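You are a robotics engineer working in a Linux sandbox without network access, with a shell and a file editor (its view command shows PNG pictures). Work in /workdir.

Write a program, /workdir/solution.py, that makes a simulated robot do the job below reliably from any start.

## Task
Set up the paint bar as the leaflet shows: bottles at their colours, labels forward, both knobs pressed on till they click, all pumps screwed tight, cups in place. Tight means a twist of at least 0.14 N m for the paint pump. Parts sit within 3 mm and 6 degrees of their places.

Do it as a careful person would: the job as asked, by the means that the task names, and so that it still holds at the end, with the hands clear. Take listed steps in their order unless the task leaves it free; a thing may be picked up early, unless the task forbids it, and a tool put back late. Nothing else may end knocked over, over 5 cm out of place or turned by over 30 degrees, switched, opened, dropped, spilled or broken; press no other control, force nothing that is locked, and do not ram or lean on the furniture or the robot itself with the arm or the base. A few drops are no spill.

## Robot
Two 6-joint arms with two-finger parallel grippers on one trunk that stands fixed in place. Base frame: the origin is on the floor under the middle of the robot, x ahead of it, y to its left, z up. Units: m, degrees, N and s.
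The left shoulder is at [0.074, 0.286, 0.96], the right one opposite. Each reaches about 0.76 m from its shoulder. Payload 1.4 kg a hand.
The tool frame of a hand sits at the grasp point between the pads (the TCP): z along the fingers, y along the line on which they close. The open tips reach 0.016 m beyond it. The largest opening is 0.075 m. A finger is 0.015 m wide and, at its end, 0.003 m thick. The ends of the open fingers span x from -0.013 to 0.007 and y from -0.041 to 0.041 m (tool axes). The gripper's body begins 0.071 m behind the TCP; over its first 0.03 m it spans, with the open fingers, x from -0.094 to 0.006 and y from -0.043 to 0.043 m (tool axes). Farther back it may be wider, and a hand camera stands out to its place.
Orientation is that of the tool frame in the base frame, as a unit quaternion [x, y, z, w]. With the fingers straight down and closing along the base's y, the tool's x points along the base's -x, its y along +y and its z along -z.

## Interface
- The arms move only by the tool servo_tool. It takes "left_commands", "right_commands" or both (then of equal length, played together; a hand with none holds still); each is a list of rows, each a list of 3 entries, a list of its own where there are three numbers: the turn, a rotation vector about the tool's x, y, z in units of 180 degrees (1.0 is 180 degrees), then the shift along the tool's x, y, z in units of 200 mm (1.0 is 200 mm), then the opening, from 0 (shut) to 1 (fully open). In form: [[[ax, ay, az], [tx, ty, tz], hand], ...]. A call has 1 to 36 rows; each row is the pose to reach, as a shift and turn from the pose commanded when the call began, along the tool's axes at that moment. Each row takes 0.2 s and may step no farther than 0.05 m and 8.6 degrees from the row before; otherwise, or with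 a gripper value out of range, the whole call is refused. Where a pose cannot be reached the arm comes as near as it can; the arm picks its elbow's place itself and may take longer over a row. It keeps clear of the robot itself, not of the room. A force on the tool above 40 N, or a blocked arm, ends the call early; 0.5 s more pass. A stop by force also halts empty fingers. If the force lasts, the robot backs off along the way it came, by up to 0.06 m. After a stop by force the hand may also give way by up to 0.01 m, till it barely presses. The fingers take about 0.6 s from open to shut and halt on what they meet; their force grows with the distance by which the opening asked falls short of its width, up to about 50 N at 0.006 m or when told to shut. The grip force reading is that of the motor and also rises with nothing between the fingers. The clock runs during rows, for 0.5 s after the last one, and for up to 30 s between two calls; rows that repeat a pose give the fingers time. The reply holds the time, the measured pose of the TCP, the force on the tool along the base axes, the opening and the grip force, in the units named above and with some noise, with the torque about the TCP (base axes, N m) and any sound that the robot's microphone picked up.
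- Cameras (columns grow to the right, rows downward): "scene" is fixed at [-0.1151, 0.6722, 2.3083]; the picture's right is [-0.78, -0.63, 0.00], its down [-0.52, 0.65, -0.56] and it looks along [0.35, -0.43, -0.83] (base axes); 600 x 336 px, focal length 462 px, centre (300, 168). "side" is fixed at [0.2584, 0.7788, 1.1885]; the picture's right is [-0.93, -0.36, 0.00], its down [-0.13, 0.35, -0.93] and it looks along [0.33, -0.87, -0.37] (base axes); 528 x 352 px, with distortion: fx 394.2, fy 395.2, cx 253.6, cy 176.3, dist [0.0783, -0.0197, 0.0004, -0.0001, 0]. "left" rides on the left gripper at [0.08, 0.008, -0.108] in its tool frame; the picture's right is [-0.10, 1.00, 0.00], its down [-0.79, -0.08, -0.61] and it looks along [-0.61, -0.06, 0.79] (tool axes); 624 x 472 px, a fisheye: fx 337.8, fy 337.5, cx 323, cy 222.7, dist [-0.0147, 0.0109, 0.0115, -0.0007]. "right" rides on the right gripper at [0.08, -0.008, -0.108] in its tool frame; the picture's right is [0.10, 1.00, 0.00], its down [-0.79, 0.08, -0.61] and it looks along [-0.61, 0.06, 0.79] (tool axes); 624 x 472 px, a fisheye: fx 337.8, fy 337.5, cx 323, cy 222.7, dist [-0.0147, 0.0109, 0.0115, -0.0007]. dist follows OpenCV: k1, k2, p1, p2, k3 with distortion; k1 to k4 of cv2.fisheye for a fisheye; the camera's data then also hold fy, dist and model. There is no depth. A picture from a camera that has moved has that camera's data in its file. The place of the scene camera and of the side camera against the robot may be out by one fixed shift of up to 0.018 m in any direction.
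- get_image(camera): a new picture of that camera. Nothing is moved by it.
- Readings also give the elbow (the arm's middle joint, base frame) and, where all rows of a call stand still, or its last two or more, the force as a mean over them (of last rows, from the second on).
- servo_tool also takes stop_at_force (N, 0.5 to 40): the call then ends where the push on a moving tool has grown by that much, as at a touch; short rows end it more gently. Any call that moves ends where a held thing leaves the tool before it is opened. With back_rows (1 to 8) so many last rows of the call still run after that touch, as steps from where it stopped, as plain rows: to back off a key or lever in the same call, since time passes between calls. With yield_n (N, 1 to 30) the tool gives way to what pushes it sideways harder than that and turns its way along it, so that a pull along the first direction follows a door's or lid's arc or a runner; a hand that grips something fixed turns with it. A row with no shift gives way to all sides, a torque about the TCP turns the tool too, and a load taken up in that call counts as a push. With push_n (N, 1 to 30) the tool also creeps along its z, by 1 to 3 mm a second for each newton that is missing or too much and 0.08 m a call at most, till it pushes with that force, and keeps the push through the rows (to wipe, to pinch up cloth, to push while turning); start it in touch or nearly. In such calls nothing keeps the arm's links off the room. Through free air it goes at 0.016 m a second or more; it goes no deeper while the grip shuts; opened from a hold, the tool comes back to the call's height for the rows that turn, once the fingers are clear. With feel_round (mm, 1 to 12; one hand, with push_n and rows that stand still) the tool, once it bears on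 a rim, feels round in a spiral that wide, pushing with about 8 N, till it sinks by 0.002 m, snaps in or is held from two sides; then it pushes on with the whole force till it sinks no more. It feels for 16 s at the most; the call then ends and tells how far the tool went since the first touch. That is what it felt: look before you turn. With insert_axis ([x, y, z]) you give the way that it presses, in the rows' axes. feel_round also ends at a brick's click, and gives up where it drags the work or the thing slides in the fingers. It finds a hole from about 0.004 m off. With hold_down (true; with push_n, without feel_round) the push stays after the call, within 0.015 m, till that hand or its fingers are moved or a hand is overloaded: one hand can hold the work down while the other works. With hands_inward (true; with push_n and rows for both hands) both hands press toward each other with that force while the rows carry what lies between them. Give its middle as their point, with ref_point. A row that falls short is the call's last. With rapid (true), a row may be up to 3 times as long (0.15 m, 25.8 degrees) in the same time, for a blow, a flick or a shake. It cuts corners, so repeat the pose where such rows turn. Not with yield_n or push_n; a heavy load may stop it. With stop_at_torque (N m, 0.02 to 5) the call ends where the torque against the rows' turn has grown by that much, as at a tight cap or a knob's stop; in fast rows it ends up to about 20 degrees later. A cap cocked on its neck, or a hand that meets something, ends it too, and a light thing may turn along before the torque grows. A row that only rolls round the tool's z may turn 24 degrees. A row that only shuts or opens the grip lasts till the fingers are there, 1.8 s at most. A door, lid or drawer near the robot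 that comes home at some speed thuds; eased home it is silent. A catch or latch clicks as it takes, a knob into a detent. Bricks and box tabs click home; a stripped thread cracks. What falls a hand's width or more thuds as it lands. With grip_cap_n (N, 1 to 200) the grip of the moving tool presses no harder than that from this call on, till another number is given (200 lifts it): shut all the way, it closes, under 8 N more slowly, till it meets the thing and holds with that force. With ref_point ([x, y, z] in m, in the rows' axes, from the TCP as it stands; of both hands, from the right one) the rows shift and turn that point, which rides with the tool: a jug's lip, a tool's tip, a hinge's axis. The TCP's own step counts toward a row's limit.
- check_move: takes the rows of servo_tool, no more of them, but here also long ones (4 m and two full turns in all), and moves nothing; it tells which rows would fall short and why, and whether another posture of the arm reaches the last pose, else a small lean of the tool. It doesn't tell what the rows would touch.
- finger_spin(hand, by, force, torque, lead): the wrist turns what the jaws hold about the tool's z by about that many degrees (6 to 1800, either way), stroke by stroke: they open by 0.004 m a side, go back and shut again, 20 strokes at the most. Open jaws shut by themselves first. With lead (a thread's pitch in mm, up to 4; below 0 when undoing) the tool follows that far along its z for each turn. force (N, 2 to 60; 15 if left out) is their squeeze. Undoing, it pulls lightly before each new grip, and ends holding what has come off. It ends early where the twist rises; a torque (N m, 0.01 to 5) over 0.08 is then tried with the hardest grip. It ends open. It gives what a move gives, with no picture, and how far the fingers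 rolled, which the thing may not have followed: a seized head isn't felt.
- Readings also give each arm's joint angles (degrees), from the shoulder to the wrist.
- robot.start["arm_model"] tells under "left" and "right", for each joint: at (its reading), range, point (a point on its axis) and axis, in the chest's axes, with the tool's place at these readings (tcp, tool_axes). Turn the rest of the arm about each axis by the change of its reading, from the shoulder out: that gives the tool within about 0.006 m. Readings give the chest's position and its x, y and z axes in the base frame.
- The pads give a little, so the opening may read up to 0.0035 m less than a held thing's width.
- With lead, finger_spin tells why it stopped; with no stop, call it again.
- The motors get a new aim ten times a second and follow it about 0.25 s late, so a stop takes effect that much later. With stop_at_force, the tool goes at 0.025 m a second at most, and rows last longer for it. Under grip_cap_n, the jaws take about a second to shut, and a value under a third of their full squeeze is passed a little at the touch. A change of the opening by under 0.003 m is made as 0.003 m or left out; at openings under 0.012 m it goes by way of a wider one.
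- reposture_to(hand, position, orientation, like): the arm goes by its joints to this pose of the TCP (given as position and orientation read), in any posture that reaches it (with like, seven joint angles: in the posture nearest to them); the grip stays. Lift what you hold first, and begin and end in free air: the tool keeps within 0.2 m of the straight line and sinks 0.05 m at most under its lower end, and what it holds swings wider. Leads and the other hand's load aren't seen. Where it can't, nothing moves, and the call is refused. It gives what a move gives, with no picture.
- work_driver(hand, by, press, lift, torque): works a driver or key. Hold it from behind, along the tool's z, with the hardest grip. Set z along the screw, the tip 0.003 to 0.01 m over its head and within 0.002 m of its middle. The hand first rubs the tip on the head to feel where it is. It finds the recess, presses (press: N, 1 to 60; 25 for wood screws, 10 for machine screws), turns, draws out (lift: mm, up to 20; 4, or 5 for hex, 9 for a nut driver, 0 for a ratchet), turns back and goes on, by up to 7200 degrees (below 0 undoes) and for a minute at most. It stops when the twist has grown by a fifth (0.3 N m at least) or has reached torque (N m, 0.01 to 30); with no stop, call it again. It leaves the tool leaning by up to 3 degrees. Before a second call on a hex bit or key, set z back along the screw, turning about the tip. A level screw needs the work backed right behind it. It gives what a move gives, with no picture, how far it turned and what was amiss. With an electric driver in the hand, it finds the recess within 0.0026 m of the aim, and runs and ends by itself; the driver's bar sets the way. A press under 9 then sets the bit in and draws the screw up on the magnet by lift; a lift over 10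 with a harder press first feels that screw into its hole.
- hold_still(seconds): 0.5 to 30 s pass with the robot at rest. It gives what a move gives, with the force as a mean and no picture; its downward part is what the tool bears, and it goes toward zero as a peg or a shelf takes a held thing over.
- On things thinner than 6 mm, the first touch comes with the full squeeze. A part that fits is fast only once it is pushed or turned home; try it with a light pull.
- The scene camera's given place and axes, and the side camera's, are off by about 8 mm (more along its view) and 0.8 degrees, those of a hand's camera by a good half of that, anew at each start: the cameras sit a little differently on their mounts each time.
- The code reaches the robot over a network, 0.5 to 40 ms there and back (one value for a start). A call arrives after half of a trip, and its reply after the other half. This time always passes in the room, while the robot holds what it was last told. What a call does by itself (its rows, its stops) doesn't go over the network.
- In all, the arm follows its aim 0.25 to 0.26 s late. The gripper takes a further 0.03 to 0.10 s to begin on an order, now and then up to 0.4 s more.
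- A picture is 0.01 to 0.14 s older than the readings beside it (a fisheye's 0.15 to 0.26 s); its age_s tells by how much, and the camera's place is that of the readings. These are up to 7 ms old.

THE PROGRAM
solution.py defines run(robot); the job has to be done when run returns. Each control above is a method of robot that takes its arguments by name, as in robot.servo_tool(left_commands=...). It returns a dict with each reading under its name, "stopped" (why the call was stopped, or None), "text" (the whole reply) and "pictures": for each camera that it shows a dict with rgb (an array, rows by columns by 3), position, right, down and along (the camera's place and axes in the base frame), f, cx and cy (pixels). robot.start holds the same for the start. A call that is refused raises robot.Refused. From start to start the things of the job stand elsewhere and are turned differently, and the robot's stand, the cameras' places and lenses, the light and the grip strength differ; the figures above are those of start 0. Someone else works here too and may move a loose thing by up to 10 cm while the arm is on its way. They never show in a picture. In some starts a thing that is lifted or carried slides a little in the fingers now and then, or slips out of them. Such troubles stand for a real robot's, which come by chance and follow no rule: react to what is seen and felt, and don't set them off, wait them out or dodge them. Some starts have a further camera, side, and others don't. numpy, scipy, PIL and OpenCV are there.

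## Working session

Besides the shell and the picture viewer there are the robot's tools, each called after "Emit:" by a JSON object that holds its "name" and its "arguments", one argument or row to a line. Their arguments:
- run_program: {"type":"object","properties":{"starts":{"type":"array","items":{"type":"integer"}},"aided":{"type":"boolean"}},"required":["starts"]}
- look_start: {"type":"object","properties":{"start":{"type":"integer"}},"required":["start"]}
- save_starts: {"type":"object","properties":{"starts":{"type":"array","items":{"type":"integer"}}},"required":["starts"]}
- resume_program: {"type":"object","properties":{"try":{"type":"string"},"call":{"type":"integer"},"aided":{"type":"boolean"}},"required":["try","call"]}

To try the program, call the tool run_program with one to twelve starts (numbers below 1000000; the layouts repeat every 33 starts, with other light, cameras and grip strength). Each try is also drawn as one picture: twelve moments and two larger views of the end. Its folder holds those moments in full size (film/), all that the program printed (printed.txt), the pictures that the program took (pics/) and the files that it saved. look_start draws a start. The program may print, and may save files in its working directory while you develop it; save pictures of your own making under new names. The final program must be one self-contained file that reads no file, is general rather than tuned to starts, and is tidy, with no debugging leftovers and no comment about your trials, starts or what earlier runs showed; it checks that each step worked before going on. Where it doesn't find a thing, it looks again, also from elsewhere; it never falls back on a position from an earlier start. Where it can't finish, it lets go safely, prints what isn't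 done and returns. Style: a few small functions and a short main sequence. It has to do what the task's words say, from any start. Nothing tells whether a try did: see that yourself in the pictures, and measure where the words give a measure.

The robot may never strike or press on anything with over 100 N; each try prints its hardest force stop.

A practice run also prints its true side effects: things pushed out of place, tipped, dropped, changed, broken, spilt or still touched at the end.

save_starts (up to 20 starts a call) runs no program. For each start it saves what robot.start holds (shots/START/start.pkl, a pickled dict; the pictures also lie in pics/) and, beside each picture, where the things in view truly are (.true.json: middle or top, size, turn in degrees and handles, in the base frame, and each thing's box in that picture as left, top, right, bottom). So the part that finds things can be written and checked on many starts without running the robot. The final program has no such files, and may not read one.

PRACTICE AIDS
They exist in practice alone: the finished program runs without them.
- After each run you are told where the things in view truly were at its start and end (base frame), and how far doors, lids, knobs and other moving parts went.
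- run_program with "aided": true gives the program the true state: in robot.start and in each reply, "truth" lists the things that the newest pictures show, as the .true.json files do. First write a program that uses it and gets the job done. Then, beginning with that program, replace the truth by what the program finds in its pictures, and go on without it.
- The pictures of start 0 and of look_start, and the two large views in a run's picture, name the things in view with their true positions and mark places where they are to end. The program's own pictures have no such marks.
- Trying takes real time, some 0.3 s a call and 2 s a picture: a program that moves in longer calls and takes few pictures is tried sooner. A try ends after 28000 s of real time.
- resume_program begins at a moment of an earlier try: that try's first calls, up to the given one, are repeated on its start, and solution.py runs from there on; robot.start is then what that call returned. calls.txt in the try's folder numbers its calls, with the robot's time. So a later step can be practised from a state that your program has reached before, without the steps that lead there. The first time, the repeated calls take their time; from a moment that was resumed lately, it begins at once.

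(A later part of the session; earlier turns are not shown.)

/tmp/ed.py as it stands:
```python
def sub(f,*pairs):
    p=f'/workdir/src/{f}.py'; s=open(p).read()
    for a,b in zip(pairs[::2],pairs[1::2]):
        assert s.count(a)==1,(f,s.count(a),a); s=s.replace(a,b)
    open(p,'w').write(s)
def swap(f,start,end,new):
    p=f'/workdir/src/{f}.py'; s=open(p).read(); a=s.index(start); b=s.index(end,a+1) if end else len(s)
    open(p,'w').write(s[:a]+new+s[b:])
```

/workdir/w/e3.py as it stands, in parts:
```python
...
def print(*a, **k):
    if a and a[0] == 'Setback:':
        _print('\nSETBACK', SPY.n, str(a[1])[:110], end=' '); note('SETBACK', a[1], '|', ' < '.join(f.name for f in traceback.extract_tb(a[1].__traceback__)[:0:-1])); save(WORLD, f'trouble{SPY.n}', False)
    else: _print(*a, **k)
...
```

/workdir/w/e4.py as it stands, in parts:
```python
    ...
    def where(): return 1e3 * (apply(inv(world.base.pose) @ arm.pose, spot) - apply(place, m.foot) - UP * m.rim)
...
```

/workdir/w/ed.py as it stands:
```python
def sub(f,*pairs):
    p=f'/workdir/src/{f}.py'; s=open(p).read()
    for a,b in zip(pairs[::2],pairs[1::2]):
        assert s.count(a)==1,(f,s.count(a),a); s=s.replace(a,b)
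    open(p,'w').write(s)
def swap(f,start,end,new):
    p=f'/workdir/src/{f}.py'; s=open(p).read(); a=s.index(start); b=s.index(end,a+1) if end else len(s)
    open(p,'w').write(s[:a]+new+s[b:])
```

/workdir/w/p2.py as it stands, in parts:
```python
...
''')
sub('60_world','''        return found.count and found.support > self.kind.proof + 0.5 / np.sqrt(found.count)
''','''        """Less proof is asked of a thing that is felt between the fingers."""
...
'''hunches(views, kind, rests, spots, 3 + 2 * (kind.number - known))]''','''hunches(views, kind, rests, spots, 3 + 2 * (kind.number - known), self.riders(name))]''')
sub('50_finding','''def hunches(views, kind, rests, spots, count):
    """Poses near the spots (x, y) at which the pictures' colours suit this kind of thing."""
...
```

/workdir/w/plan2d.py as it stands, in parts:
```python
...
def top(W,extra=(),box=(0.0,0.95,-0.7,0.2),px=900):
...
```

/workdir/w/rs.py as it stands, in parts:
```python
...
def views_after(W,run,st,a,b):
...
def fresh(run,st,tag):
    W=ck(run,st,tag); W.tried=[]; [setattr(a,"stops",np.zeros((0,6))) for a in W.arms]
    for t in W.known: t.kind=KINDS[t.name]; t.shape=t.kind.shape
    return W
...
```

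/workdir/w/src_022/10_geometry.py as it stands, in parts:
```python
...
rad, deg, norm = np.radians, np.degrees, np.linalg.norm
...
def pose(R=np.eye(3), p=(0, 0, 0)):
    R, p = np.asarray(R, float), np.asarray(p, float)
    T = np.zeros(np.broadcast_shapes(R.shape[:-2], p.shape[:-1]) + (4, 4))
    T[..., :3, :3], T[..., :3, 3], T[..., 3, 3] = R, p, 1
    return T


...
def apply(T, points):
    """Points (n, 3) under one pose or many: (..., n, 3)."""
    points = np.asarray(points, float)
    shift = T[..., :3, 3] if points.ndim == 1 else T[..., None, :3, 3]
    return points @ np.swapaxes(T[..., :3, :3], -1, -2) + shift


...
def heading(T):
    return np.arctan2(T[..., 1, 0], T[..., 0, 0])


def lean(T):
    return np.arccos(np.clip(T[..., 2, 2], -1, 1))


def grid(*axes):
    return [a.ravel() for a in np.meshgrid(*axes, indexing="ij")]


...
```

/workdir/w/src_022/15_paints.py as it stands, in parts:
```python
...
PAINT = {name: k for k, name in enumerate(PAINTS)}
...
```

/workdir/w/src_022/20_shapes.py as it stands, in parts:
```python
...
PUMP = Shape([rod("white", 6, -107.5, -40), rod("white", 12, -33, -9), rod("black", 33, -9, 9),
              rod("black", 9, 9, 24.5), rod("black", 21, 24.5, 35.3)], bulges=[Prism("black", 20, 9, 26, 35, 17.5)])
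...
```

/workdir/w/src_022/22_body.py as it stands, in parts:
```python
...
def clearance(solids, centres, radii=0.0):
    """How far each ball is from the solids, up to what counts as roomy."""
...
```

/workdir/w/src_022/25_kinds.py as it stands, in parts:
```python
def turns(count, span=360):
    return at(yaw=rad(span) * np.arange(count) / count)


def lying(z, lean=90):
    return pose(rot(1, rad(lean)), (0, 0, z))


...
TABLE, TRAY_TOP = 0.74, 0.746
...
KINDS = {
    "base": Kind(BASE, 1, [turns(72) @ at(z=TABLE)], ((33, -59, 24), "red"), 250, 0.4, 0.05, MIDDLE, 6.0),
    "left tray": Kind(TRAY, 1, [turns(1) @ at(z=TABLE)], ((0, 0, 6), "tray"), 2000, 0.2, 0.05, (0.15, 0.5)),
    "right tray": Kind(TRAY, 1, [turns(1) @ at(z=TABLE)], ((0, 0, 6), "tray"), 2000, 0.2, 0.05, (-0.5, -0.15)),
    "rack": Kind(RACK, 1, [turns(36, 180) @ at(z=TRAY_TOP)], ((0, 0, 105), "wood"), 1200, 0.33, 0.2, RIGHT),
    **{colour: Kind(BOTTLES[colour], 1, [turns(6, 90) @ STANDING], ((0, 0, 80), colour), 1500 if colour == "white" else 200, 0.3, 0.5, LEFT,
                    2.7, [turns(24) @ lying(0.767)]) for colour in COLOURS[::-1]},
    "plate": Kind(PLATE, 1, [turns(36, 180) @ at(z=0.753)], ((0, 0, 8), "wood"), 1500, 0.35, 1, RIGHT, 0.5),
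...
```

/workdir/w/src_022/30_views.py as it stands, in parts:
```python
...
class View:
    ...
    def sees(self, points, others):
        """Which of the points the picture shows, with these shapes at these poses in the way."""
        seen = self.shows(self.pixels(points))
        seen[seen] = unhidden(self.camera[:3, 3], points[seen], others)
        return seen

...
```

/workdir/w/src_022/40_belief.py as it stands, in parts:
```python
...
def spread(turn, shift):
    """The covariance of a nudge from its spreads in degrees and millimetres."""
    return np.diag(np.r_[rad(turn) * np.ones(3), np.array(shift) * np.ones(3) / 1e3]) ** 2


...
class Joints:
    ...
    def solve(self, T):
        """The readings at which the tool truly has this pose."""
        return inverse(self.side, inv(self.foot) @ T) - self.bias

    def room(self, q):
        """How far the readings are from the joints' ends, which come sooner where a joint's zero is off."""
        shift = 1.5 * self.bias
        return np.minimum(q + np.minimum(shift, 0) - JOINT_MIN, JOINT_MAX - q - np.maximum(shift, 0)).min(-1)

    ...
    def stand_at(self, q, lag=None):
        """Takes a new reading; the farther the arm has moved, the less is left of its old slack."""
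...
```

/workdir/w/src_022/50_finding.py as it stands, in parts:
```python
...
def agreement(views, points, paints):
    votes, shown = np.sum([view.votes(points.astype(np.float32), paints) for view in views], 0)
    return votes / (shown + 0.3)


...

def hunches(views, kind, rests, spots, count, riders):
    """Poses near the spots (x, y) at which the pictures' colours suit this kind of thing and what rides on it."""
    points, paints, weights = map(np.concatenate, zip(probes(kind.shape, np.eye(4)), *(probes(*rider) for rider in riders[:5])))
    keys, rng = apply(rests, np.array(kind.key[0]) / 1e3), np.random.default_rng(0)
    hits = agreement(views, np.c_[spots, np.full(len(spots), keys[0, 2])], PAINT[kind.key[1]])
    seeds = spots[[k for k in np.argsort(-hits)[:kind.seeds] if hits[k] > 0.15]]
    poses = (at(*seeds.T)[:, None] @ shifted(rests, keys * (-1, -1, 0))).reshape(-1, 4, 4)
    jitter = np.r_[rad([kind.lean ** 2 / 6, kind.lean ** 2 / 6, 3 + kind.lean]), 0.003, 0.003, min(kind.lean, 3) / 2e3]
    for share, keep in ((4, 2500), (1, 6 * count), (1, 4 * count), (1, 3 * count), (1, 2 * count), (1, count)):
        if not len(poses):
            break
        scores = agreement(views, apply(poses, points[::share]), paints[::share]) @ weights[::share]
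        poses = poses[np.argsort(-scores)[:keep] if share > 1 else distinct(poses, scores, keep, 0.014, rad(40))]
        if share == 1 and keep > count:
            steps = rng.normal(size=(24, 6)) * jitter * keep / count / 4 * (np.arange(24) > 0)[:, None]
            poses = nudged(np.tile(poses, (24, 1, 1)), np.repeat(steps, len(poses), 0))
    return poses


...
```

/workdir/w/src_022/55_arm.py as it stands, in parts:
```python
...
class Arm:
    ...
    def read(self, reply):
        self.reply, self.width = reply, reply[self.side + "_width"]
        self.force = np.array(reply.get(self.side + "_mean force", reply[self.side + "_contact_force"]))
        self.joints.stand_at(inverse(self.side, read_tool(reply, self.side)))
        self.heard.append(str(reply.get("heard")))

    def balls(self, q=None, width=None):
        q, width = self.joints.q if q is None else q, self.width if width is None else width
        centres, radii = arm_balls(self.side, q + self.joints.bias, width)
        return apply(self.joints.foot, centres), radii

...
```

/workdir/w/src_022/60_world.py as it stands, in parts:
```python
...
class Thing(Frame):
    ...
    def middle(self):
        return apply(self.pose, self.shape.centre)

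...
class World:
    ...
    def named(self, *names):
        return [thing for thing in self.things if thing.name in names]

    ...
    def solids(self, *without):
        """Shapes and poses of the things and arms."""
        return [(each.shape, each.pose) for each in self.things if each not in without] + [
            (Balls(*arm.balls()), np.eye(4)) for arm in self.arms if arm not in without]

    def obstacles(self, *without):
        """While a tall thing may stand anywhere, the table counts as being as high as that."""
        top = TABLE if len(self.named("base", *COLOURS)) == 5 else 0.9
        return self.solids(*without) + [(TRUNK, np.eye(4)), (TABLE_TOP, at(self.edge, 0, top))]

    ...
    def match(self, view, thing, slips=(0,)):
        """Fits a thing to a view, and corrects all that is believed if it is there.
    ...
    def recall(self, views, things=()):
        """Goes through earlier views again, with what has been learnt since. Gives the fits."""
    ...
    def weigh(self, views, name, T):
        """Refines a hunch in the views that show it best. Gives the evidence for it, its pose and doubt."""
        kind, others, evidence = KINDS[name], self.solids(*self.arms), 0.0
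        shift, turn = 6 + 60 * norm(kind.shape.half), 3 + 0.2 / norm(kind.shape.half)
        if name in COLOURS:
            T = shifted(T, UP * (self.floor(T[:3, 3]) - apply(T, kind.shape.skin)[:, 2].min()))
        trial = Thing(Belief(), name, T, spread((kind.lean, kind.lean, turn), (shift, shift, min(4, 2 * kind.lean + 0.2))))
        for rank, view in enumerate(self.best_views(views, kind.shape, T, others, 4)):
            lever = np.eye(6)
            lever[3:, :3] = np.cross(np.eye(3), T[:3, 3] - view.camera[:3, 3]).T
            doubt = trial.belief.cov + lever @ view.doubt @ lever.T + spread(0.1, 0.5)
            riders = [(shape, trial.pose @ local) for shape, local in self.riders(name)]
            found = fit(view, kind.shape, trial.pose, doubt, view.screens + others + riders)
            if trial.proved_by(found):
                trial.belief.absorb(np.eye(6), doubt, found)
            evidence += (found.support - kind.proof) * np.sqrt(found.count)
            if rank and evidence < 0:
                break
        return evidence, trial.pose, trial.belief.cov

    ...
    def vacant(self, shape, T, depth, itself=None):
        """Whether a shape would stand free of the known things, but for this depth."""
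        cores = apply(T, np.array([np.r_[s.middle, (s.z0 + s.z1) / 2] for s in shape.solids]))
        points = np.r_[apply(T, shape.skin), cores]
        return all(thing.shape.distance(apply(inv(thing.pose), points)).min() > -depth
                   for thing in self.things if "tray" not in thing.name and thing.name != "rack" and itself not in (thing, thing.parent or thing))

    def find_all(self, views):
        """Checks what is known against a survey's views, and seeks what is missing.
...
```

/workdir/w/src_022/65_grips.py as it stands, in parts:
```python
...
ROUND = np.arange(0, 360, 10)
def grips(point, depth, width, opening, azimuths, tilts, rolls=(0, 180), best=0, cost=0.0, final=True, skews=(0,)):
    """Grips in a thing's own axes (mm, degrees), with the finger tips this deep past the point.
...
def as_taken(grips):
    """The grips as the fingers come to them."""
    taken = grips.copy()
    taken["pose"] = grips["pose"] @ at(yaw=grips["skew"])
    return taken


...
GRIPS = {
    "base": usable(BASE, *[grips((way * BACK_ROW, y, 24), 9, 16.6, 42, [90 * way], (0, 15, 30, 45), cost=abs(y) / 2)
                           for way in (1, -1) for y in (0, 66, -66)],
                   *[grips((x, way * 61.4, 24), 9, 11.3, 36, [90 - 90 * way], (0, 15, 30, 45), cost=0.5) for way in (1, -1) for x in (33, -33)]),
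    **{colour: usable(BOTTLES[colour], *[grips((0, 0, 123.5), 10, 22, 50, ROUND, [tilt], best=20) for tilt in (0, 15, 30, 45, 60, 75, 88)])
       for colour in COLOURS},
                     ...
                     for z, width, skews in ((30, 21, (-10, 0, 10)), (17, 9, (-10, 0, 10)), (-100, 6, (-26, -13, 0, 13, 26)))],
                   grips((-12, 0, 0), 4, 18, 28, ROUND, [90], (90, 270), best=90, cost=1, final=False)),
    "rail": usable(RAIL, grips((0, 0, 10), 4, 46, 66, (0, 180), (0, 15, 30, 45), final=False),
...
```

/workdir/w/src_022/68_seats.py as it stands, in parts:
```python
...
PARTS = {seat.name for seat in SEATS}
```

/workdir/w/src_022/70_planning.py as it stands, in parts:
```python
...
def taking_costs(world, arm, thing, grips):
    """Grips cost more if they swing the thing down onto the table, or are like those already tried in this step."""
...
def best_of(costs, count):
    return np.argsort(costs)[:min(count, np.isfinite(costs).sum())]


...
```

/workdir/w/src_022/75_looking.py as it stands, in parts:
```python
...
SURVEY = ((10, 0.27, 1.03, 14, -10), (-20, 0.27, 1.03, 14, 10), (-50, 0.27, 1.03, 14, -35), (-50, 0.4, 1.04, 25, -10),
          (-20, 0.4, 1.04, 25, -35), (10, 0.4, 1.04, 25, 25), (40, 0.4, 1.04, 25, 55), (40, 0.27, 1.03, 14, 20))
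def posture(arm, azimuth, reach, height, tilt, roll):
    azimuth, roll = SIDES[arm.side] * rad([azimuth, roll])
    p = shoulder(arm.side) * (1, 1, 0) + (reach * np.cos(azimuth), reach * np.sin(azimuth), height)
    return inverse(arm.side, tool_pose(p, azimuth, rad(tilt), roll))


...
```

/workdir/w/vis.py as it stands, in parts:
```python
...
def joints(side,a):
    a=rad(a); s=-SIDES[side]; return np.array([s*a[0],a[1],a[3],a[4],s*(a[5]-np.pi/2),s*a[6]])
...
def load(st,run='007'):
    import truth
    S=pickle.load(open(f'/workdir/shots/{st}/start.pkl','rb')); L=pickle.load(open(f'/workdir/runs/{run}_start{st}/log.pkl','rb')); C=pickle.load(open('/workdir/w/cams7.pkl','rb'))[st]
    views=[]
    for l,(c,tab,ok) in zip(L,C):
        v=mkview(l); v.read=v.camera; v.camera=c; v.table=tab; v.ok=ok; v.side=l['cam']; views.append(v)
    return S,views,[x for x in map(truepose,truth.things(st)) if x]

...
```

View /workdir/w/a.png

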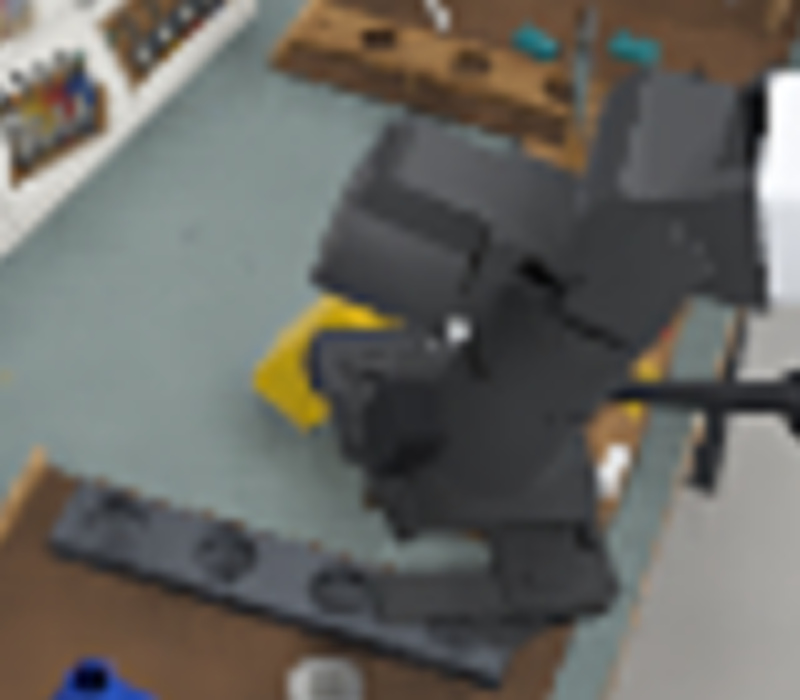

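```bash
cd /workdir/w; cat > _p.py <<'EOF'
from ed import *
sub('25_kinds','2.7, [turns(24) @ lying(0.767)]) for colour','2.7, [turns(24) @ lying(TABLE + 0.026 * np.sin(rad(lean)), lean) for lean in (90, 65, 45, 25)]) for colour')
sub('60_world','''        shift, turn = 6 + 60 * norm(kind.shape.half), 3 + 0.2 / norm(kind.shape.half)
''','''        shift, turn, tilt = 6 + 60 * norm(kind.shape.half), 3 + 0.2 / norm(kind.shape.half), slant(name, T)
''','spread((kind.lean, kind.lean, turn), (shift, shift, min(4, 2 * kind.lean + 0.2)))','spread((tilt, tilt, turn), (shift, shift, min(4, 2 * tilt + 0.2)))',
'hunches(views, kind, rests, spots,','hunches(views, name, rests, spots,')
sub('50_finding','''def hunches(views, kind, rests, spots, count, riders):
    """Poses near the spots (x, y) at which the pictures' colours suit this kind of thing and what rides on it."""
''','''def slant(name, T):
    """By how many degrees a thing in about this pose may lean more or less: by more if it is propped on another."""
    return 7 if name in PARTS and 0.3 < lean(T) < 1.35 else KINDS[name].lean


def hunches(views, name, rests, spots, count, riders):
    """Poses near the spots (x, y) at which the pictures' colours suit this kind of thing and what rides on it."""
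    kind, tilt = KINDS[name], slant(name, rests[0])
''','np.r_[rad([kind.lean ** 2 / 6, kind.lean ** 2 / 6, 3 + kind.lean]), 0.003, 0.003, min(kind.lean, 3) / 2e3]','np.r_[rad([tilt ** 2 / 6, tilt ** 2 / 6, 3 + tilt]), 0.003, 0.003, min(tilt, 3) / 2e3]')
EOF
python _p.py; cat > t71.py <<'EOF'
from rs import *
import time
W=fresh(22,31,'trouble235'); W.setbacks=1; V=views_after(W,22,31,270,326); print(len(V)); t0=time.time()
_w=World.weigh
def w(s,v,n,T):
    r=_w(s,v,n,T); print(n,T[:3,3].round(3),'lean %.0f'%deg(lean(T)),'-> ev %.1f'%r[0],apply(r[1],KINDS[n].shape.centre).round(3),'lean %.0f'%deg(lean(r[1])),s.vacant(KINDS[n].shape,r[1],0.004)); return r
World.weigh=w
W.find_all(V); print(time.time()-t0,[(t.middle.round(3),deg(lean(t.pose)),t.signs.round(1)) for t in W.named('yellow')])
for a in W.arms: a.joints.stand_at(posture(a,*SURVEY[-1]))
for t in W.named('yellow'):
    for a in W.arms: c=taking_costs(W,a,t,GRIPS['yellow']); print(a.side,np.sort(c)[:5].round(1))
    pickle.dump(W,open('/tmp/w31.pkl','wb'))
EOF
python t71.py
```

```text
17
yellow [0.47 0.04 0.74] lean 0 -> ev -1.7 [0.47 0.04 0.81] lean 0 False
yellow [0.48 0.03 0.74] lean 0 -> ev -2.9 [0.48 0.03 0.81] lean 0 True
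yellow [0.48 0.05 0.74] lean 0 -> ev -1.8 [0.48 0.05 0.81] lean 0 True
yellow [0.48 0.04 0.74] lean 0 -> ev -0.8 [0.48 0.04 0.81] lean 0 True
yellow [0.47 0.03 0.74] lean 0 -> ev -1.8 [0.47 0.03 0.81] lean 0 False
yellow [ 0.58 -0.04  0.77] lean 90 -> ev -1.7 [0.54 0.02 0.76] lean 90 True
yellow [ 0.59 -0.03  0.77] lean 90 -> ev -1.8 [0.55 0.03 0.76] lean 90 True
yellow [ 0.6  -0.02  0.77] lean 90 -> ev -2.5 [0.55 0.03 0.76] lean 90 True
yellow [0.54 0.14 0.77] lean 90 -> ev -1.7 [0.53 0.07 0.76] lean 90 True
yellow [0.51 0.13 0.77] lean 90 -> ev -1.9 [0.53 0.06 0.76] lean 90 True
yellow [0.53 0.09 0.76] lean 41 -> ev -1.6 [0.5  0.06 0.81] lean 41 True
yellow [0.58 0.06 0.76] lean 48 -> ev -1.3 [0.52 0.06 0.8 ] lean 49 True
yellow [0.58 0.01 0.76] lean 47 -> ev -3.1 [0.53 0.03 0.81] lean 47 True
yellow [0.56 0.01 0.76] lean 44 -> ev -1.9 [0.52 0.04 0.81] lean 44 True
yellow [ 0.54 -0.02  0.76] lean 46 -> ev -0.5 [0.51 0.02 0.81] lean 46 True
yellow [0.55 0.03 0.76] lean 38 -> ev -0.4 [0.51 0.04 0.81] lean 38 True
yellow [0.56 0.04 0.75] lean 39 -> ev -0.0 [0.51 0.06 0.81] lean 40 True
yellow [0.53 0.07 0.76] lean 37 -> ev -1.0 [0.5  0.06 0.81] lean 37 True
yellow [0.57 0.02 0.76] lean 45 -> ev -2.3 [0.53 0.04 0.81] lean 45 True
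yellow [0.58 0.06 0.76] lean 46 -> ev -1.4 [0.52 0.06 0.8 ] lean 49 True
yellow [0.54 0.05 0.75] lean 35 -> ev -0.7 [0.5  0.06 0.81] lean 29 True
yellow [0.52 0.08 0.75] lean 31 -> ev -0.5 [0.49 0.06 0.81] lean 31 True
yellow [0.53 0.06 0.75] lean 28 -> ev 5.4 [0.49 0.05 0.81] lean 32 True
yellow [0.54 0.04 0.75] lean 30 -> ev 10.1 [0.5  0.05 0.81] lean 32 True
yellow [0.53 0.03 0.75] lean 30 -> ev -0.3 [0.5  0.06 0.81] lean 27 True
6.818286657333374 [(array([0.49, 0.05, 0.81]), np.float64(32.45254937004231), array([ 0. , -1. , -0.2, -1. ]))]
left [1.2 1.2 1.2 1.3 1.4]
right [1.3 1.9 1.9 2.1 2.8]
```

```bash
cd /workdir/w; cat > t72.py <<'EOF'
import glob,re
for f in sorted(glob.glob('/workdir/runs/0[12][0-9]_start*/log.txt')):
    L=open(f,errors='ignore').read().split('\n'); take=None; t0=None; p0=None
    for i,l in enumerate(L):
        if l.startswith('#  take'): take=l.split()[2]+' '+' '.join(l.split()[6:10])
        m=re.match(r'(\d+) t=([\d.]+) .*p=\[([^\]]*)\].* w=([\d.]+)',l)
        if m and 'grip_cap_n' in l and float(m[4])>2: t0=float(m[2]); p0=m[3]; n0=int(m[1])
        if m and 'left the tool' in l:
            nxt=next((x for x in L[i:] if 'SETBACK' in x),'').split('|')[-1].replace('take_stop < play < follow < _f < ','')
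            print(f.split('/')[3],m[1],take,'dt %.1f'%(float(m[2])-t0),'from',[round(float(v)) for v in p0.split()],'at',[round(float(v)) for v in m[3].split()],nxt[:50])
EOF
python t72.py
```

```text
018_start10 428 red tilt 30 w 22 dt 1.5 from [471, 459, 877] at [479, 461, 920]  glide < take < take < fetch < install
018_start2 1686 rail tilt 45 w 32 dt 6.7 from [414, 138, 768] at [442, 122, 1024]  travel < insert < install
018_start3 127 white tilt 60 w 22 dt 1.7 from [669, 213, 869] at [675, 211, 915]  glide < take < take < fetch < install
018_start3 1894 rail tilt 30 w 6 dt 5.9 from [480, -185, 927] at [355, -435, 1025]  travel < park < free_hands
018_start6 88 white tilt 45 w 22 dt 1.6 from [704, 207, 880] at [712, 206, 926]  glide < take < take < fetch < install
018_start6 160 white tilt 45 w 22 dt 1.4 from [706, 208, 876] at [719, 206, 944]  glide < take < take < fetch < install
018_start6 1273 pump tilt 52 w 33 dt 20.0 from [429, -54, 894] at [416, -29, 893]  turn_once < screw_on < install
018_start8 1415 rail tilt 30 w 6 dt 3.7 from [513, 381, 764] at [534, 329, 840]  travel < insert < install
020_start15 85 white tilt 30 w 22 dt 1.5 from [575, 224, 873] at [578, 224, 908]  glide < take < take < fetch < install
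020_start15 1712 pump tilt 42 w 33 dt 14.8 from [432, -176, 896] at [451, -181, 894]  turn_once < screw_on < install
020_start15 1780 pump tilt 42 w 33 dt 8.5 from [428, -180, 889] at [447, -190, 889]  turn_once < screw_on < install
020_start16 775 pump tilt 30 w 33 dt 15.5 from [441, -20, 897] at [448, 9, 893]  turn_once < screw_on < install
020_start18 467 knob tilt 0 w 18 dt 4.8 from [313, -331, 763] at [308, -204, 792]  travel < set_down < fetch < install
021_start22 1228 cup tilt 45 w 38 dt 4.7 from [460, 232, 776] at [389, 113, 887]  travel < insert < install
021_start24 137 yellow tilt 30 w 22 dt 1.5 from [529, 270, 878] at [540, 269, 924]  glide < take < take < fetch < install
021_start24 1273 pump tilt 25 w 33 dt 8.9 from [437, -66, 894] at [453, -51, 893]  twist_on < turn_once < screw_on < install
021_start25 1310 cup tilt 45 w 38 dt 3.2 from [458, 409, 784] at [460, 409, 814]  glide < take < take < fetch < install
021_start25 1311 cup tilt 45 w 38 dt 3.6 from [458, 409, 784] at [460, 410, 814]  take_stop < play < pause < snap < snap < look < _
021_start26 1078 pump tilt 11 w 33 dt 13.2 from [427, -113, 894] at [447, -99, 891]  glide < turn_once < screw_on < install
022_start31 141 yellow tilt 30 w 22 dt 6.5 from [517, 276, 878] at [537, -7, 935]  travel < insert < install
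022_start33 740 pump tilt 41 w 33 dt 18.7 from [432, 8, 897] at [444, 38, 892]  twist_on < turn_once < screw_on < install
```

```bash
cd /workdir/w; cat > t73.py <<'EOF'
from plan2d import *
W=fresh(22,39,'trouble1606'); t=[p for p in W.named('pump') if not p.parent][0]; arm=W.arms[1]; W.setbacks=0
print(t.pose.round(3),t.middle,t.signs.round(1), [(x.name,x.pose[:3,3].round(3),deg(heading(x.pose))) for x in W.named('rack','right tray')])
g=GRIPS['pump']; T=t.pose@as_taken(g)['pose']; q=arm.joints.solve(T); room=deg(arm.joints.room(q)); ok=room>0
S=W.obstacles(t,*W.arms); names=[x.name for x in W.things if x is not t]+['trunk','table']
c,r=arm.balls(q[ok],g['opening'][ok]); cl=np.array([clearance([s],c,r).min(1) for s in S]); idx=np.where(ok)[0]; print(len(idx))
for j in np.argsort(-cl.min(0))[:12]:
    k=idx[j]; print('%.1f'%(1e3*cl[:,j].min()),names[cl[:,j].argmin()],'room %.0f'%room[k],'tilt %.0f az %.0f'%(deg(np.arccos(-T[k,2,2])),deg(np.arctan2(T[k,1,2],T[k,0,2]))),'w',g['width'][k],'skew %.0f'%deg(g['skew'][k]),deg(q[k]).round(), T[k,:3,3].round(3))
k=idx[np.argmax(cl.min(0))]; cv2.imwrite('a.png',top(W,[(arm.balls(q[k],g['opening'][k]),(0,0,255))],box=(0.3,0.85,-0.7,-0.15),px=600))
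import glob; print([f.split('/')[-1] for f in sorted(glob.glob('/workdir/runs/022_start39/v_1[45]*.pkl'))])
EOF
python t73.py; grep -a "# *look 15[3-9]\|# *look 160" ../runs/022_start39/log.txt | cut -c1-150
```

```text
[[-0.01 -0.99  0.15  0.7 ]
 [ 0.01  0.15  0.99 -0.4 ]
 [-1.    0.01  0.    0.76]
 [ 0.    0.    0.    1.  ]] [ 0.7  -0.43  0.75] [ 1.4  1.1  0.5  0.2  0.   0.   0.  -0.9 -1.1 -0.3  0.5  0.7  0.  -0.  -0.  -0.1 -0.7 -2.2 -3.2 -4.5 -5.3 -5.3 -5.3 -5.3 -5.3 -5.3 -5.2 -4.9 -4.2 -2.9 -2.8 -2.5 -1.4
  1.   1.   1. ] [('right tray', array([ 0.53, -0.39,  0.74]), np.float64(-0.8647612512694126)), ('rack', array([ 0.52, -0.46,  0.74]), np.float64(179.01530519425563))]
2392
0.3 rack room 12 tilt 39 az -9 w 0.018 skew 0 [-9. 76. 37. 30. -1.  5.] [ 0.69 -0.4   0.78]
-0.1 rack room 40 tilt 49 az -9 w 0.018 skew 0 [-9. 65. 65.  3. -1.  5.] [ 0.69 -0.4   0.77]
-0.5 rack room 1 tilt 38 az 8 w 0.006 skew 13 [-27.  86.  26.  38. -21.  93.] [ 0.68 -0.5   0.77]
-0.6 right tray room 12 tilt 38 az 8 w 0.006 skew 26 [-26.  80.  38.  31. -21. 106.] [ 0.68 -0.5   0.77]
-0.9 rack room 11 tilt 40 az 7 w 0.006 skew 26 [-27.  78.  44.  24. -21. 107.] [ 0.68 -0.5   0.77]
-1.5 right tray room 40 tilt 60 az 3 w 0.006 skew -13 [-28.  74.  65. -12. -26.  71.] [ 0.68 -0.5   0.76]
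-1.8 rack room 29 tilt 52 az 4 w 0.006 skew -26 [-27.  75.  53.   5. -24.  57.] [ 0.68 -0.5   0.77]
-2.2 right tray room 39 tilt 60 az 3 w 0.006 skew -26 [-27.  73.  64. -11. -26.  59.] [ 0.68 -0.5   0.76]
-2.4 rack room 44 tilt 59 az -9 w 0.006 skew -13 [-25.  69.  74. -19. -14.  74.] [ 0.68 -0.49  0.76]
-2.4 rack room 25 tilt 61 az 14 w 0.006 skew -13 [-30.  81.  50.  -2. -38.  69.] [ 0.68 -0.5   0.76]
-2.6 right tray room 8 tilt 70 az 23 w 0.006 skew -13 [-32.  93.  32.  -1. -51.  68.] [ 0.68 -0.5   0.76]
-2.6 right tray room 42 tilt 67 az 2 w 0.006 skew -13 [-28.  75.  70. -27. -28.  73.] [ 0.68 -0.5   0.76]
['v_143.pkl', 'v_152.pkl', 'v_1533.pkl', 'v_1536.pkl', 'v_1539.pkl', 'v_154.pkl', 'v_1541.pkl', 'v_158.pkl', 'v_1597.pkl']
#  look 154 r bas 0.65/244(1) whi 0.46/58(6)
#  look 158 l bas 0.44/122!(1) whi 0.49/63(1)
#  look 160 r bas 0.62/259(0) whi 0.53/62(2)
#  look 1533 r pum 0.44/76(1)
#  look 1536 r pum 0.40/93(2)
#  look 1539 r pum 0.46/80(1)
#  look 1541 r pum 0.48/78(1)
#  look 1597 r pum 0.47/77(0)
#  look 1600 r pum 0.46/92(1)
#  look 1603 r pum 0.48/78(1)
#  look 1606 r pum 0.47/76(2)
```

```bash
cd /workdir/w; python - <<'EOF'
import pickle,cv2,numpy as np
ims=[]
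for n in (1533,1539,1603):
    v=pickle.load(open(f'/workdir/runs/022_start39/v_{n}.pkl','rb')); ims.append(np.ascontiguousarray(np.asarray(v[0]).astype(np.uint8)[...,::-1])[:380,80:560])
a=cv2.imread('a.png'); a=cv2.resize(a,(380*a.shape[1]//a.shape[0],380))
pad=np.full((380,480,3),255,np.uint8); pad[:,:a.shape[1]]=a
cv2.imwrite('b.png',np.vstack([np.hstack(ims[:2]),np.hstack([ims[2],pad])]))
EOF
```

```text
(no output)
```

View /workdir/w/b.png

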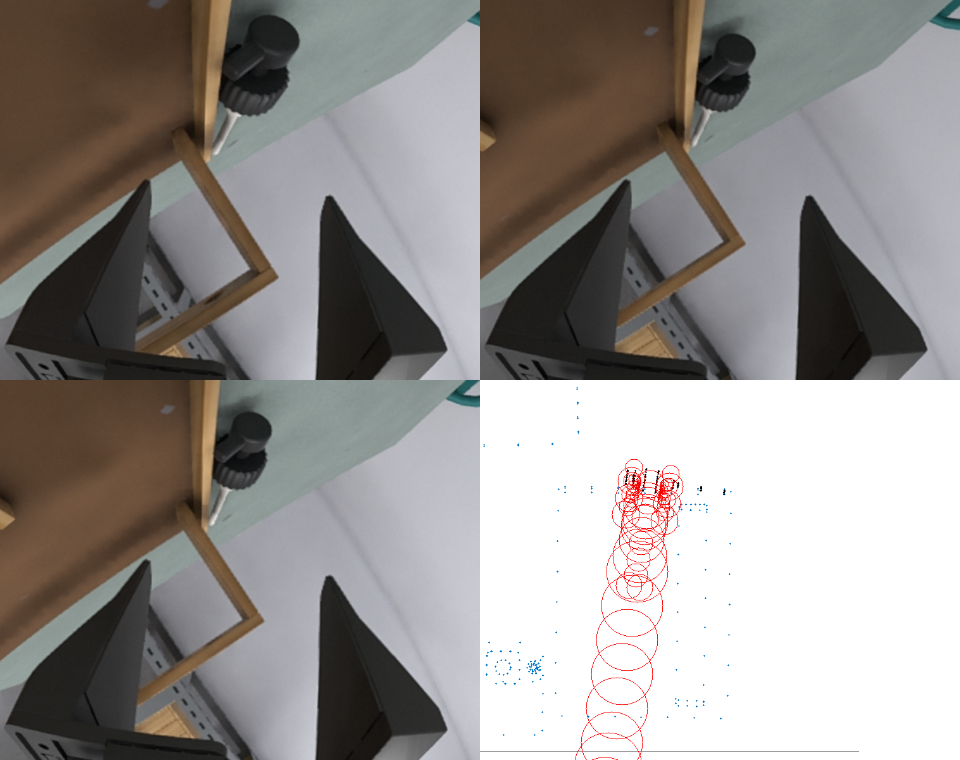

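```bash
cd /workdir/w; python - <<'EOF'
from ed import *
sub('65_grips','''                   grips((-12, 0, 0), 4, 18, 28, ROUND, [90], (90, 270), best=90, cost=1, final=False)),''',
'''                   *[grips(point, 4, width, width + 10, ROUND, [90], (90, 270), best=90, cost=cost, final=False, skews=(-13, 0, 13))
                     for point, width, cost in (((-12, 0, 0), 18, 1), ((-9.5, 0, 30), 10.8, 3))]),''')
EOF
for s in 39 54 59 32; do echo $s $(grep -ac "^[0-9]* pic" ../runs/022_start$s/log.txt) $(ls ../runs/022_start$s/pics/*.png | wc -l); done; cat > t74.py <<'EOF'
from rs import *
import t66
for c in ((22,39,'trouble1606'),(22,62,'pump9'),(22,61,'pump9'),(22,59,'trouble1206'),(21,28,'trouble1108')):
    W=fresh(*c); W.setbacks=0; arm=W.arms[1]; G=GRIPS['pump']
    for t in [p for p in W.named('pump') if not p.parent]:
        costs=taking_costs(W,arm,t,G); print(c[1],t.pose[:3,3].round(3),[(round(costs[k],1),round(1e3*G['width'][k]),round(deg(G['skew'][k]))) for k in best_of(costs,6)])
print((GRIPS['pump']['width']==0.0108).sum())
EOF
python t74.py | sed 's/np.float64//g'
```

```text
39 372 376
54 341 345
59 298 302
32 324 328
39 [ 0.7  -0.4   0.76] [((4.8), 11, 0), ((5.3), 11, 0), ((6.1), 11, -13), ((6.4), 11, -13), ((8.0), 11, 13), ((8.9), 11, 13)]
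62 [ 0.72 -0.48  0.76] [((4.8), 6, 0), ((5.7), 6, -13), ((6.2), 6, 0), ((6.2), 6, 0), ((7.0), 6, -13), ((7.2), 6, -13)]
61 [ 0.71 -0.37  0.76] [((6.0), 11, 0), ((6.2), 11, -13), ((6.3), 11, 0), ((10.1), 6, 26), ((12.7), 11, -13), ((14.5), 11, 13)]
28 [ 0.71 -0.37  0.76] [((6.4), 11, -13), ((7.8), 21, 10), ((8.7), 21, -10), ((9.5), 6, 26), ((11.7), 11, 0), ((12.1), 11, 0)]
216
```

```bash
cd /workdir/w; cat >> rs.py <<'EOF'
def picno(run,st,n):
    """pics-folder number of the last picture taken up to log call n"""
    import re
    ns=[int(l.split()[0]) for l in open(f'/workdir/runs/{int(run):03d}_start{st}/log.txt',errors='ignore') if re.match(r'\d+ pic',l)]
    fs=sorted(k for f in glob.glob(f'/workdir/runs/{int(run):03d}_start{st}/pics/*.png') if (k:=int(f.split('/')[-1].split('_')[0])))
    k=sum(x<=n for x in ns); return fs[k-1] if k else 0
def views_between(W,run,st,a,b): return views_after(W,run,st,picno(run,st,a),picno(run,st,b))
EOF
cat > t75.py <<'EOF'
from rs import *
import time
for st,tag,a,b,true in ((39,'trouble1152',1152,1258,(0.70,-0.40)),(39,'trouble1258',1258,1359,(0.70,-0.40)),(59,'survey',0,100,(0.69,-0.43)),(32,'survey',0,104,(0.65,-0.45))):
    W=fresh(22,st,tag); W.setbacks=1; V=views_between(W,22,st,a,b); W.recall(V,[W.base]); W.recall(V); P=np.array([[*true,0.76]]); S=W.solids(*W.arms)
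    near=[v for v in V if norm(v.camera[:3,3]-P[0])<0.42]
    print(st,len(V),[(v.n,round(norm(v.camera[:3,3]-P[0]),2),bool(v.sees(P,v.screens+S)[0])) for v in near])
    kind=KINDS['pump']; spots=np.stack(grid(np.arange(W.edge,0.85,0.005),np.arange(-0.77,0.6,0.005)),1)
    for tw in W.named('pump'): spots=spots[norm(spots-tw.pose[:2,3],axis=1)>0.022]
    hits=agreement(V,np.c_[spots,np.full(len(spots),0.76)],PAINT['black']); d=norm(spots-true,axis=1); print('  best hit near truth %.2f rank %d'%(hits[d<0.03].max(),(hits>hits[d<0.03].max()).sum()))
    for T in hunches(V,'pump',kind.rests[0],spots,5,[]):
        e,T2,_=W.weigh(V,'pump',T); print('  ',T[:3,3].round(3),T[:3,2].round(2),'ev %.1f'%e,T2[:3,3].round(3),W.vacant(PUMP,T,0.008),W.vacant(PUMP,T2,0.004))
EOF
python t75.py | sed 's/np.float64//g'
```

```text
39 28 [(1272, (0.23), True), (1277, (0.08), False), (1282, (0.25), True), (1286, (0.3), False), (1291, (0.22), True), (1296, (0.24), False), (1301, (0.4), False), (1305, (0.41), False), (1309, (0.22), True), (1313, (0.34), False), (1317, (0.18), False), (1321, (0.34), False)]
  best hit near truth 0.74 rank 0
   [ 0.76 -0.12  0.76] [ 0.15 -0.99  0.06] ev -4.6 [ 0.76 -0.12  0.76] True True
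   [ 0.76 -0.26  0.76] [ 0.54 -0.82 -0.17] ev -3.5 [ 0.76 -0.26  0.76] True True
   [ 0.69 -0.4   0.76] [-0.09  0.99  0.1 ] ev -0.4 [ 0.69 -0.4   0.76] True True
   [ 0.76 -0.12  0.76] [ 0.19  0.96 -0.19] ev -3.4 [ 0.76 -0.12  0.76] True True
   [ 0.76 -0.1   0.76] [ 0.63 -0.73 -0.27] ev -4.1 [ 0.76 -0.1   0.76] True True
39 28 [(1378, (0.22), True), (1383, (0.23), False), (1387, (0.31), False), (1391, (0.33), False), (1395, (0.31), False), (1399, (0.28), True), (1407, (0.38), False), (1412, (0.22), True), (1416, (0.22), False), (1420, (0.33), False), (1424, (0.19), False)]
  best hit near truth 0.69 rank 1
   [ 0.76 -0.12  0.76] [ 0.19 -0.98  0.05] ev -4.0 [ 0.76 -0.12  0.76] True True
   [ 0.76 -0.27  0.76] [ 0.15 -0.99  0.06] ev -2.1 [ 0.76 -0.27  0.76] True True
   [ 0.76 -0.1   0.76] [ 0.45 -0.88 -0.15] ev -3.1 [ 0.76 -0.1   0.76] True True
   [ 0.76 -0.12  0.76] [ 0.1   0.99 -0.1 ] ev -2.7 [ 0.76 -0.12  0.76] True True
   [ 0.77 -0.26  0.76] [ 0.55 -0.82 -0.17] ev -4.5 [ 0.77 -0.26  0.76] True True
59 28 [(62, (0.22), False), (68, (0.21), False), (73, (0.24), False), (78, (0.18), False), (84, (0.24), False), (89, (0.18), False), (94, (0.31), True), (99, (0.24), False), (105, (0.26), False), (111, (0.23), False), (116, (0.36), True), (121, (0.33), True)]
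  best hit near truth 0.85 rank 0
   [ 0.41 -0.43  0.76] [ 0.94 -0.33 -0.1 ] ev 5.4 [ 0.4  -0.42  0.76] True False
   [ 0.6  -0.45  0.76] [ 0.77 -0.64  0.  ] ev -1.0 [ 0.6  -0.45  0.76] True False
   [ 0.76 -0.15  0.76] [ 0.32 -0.95  0.06] ev -3.1 [ 0.76 -0.15  0.76] True True
   [ 0.61 -0.45  0.76] [ 0.84 -0.54 -0.02] ev -3.4 [ 0.61 -0.45  0.76] True False
   [ 0.79 -0.25  0.76] [-0.19  0.95  0.23] ev -3.6 [ 0.79 -0.25  0.76] True True
32 30 [(96, (0.35), False), (101, (0.33), True), (106, (0.28), True), (121, (0.18), False), (125, (0.23), False)]
  best hit near truth 0.80 rank 3
   [ 0.52 -0.42  0.76] [ 0.54 -0.84 -0.08] ev -0.7 [ 0.51 -0.42  0.76] True False
   [ 0.52 -0.46  0.76] [ 0.38 -0.92 -0.09] ev -1.7 [ 0.52 -0.46  0.76] True False
   [ 0.3  -0.5   0.76] [ 0.23 -0.97  0.02] ev -2.0 [ 0.3  -0.5   0.76] False False
   [ 0.68 -0.06  0.76] [ 0.19 -0.98  0.07] ev -3.0 [ 0.68 -0.06  0.76] True True
   [ 0.7  -0.2   0.76] [-0.01 -0.96  0.26] ev -3.5 [ 0.7  -0.2   0.76] True True
```

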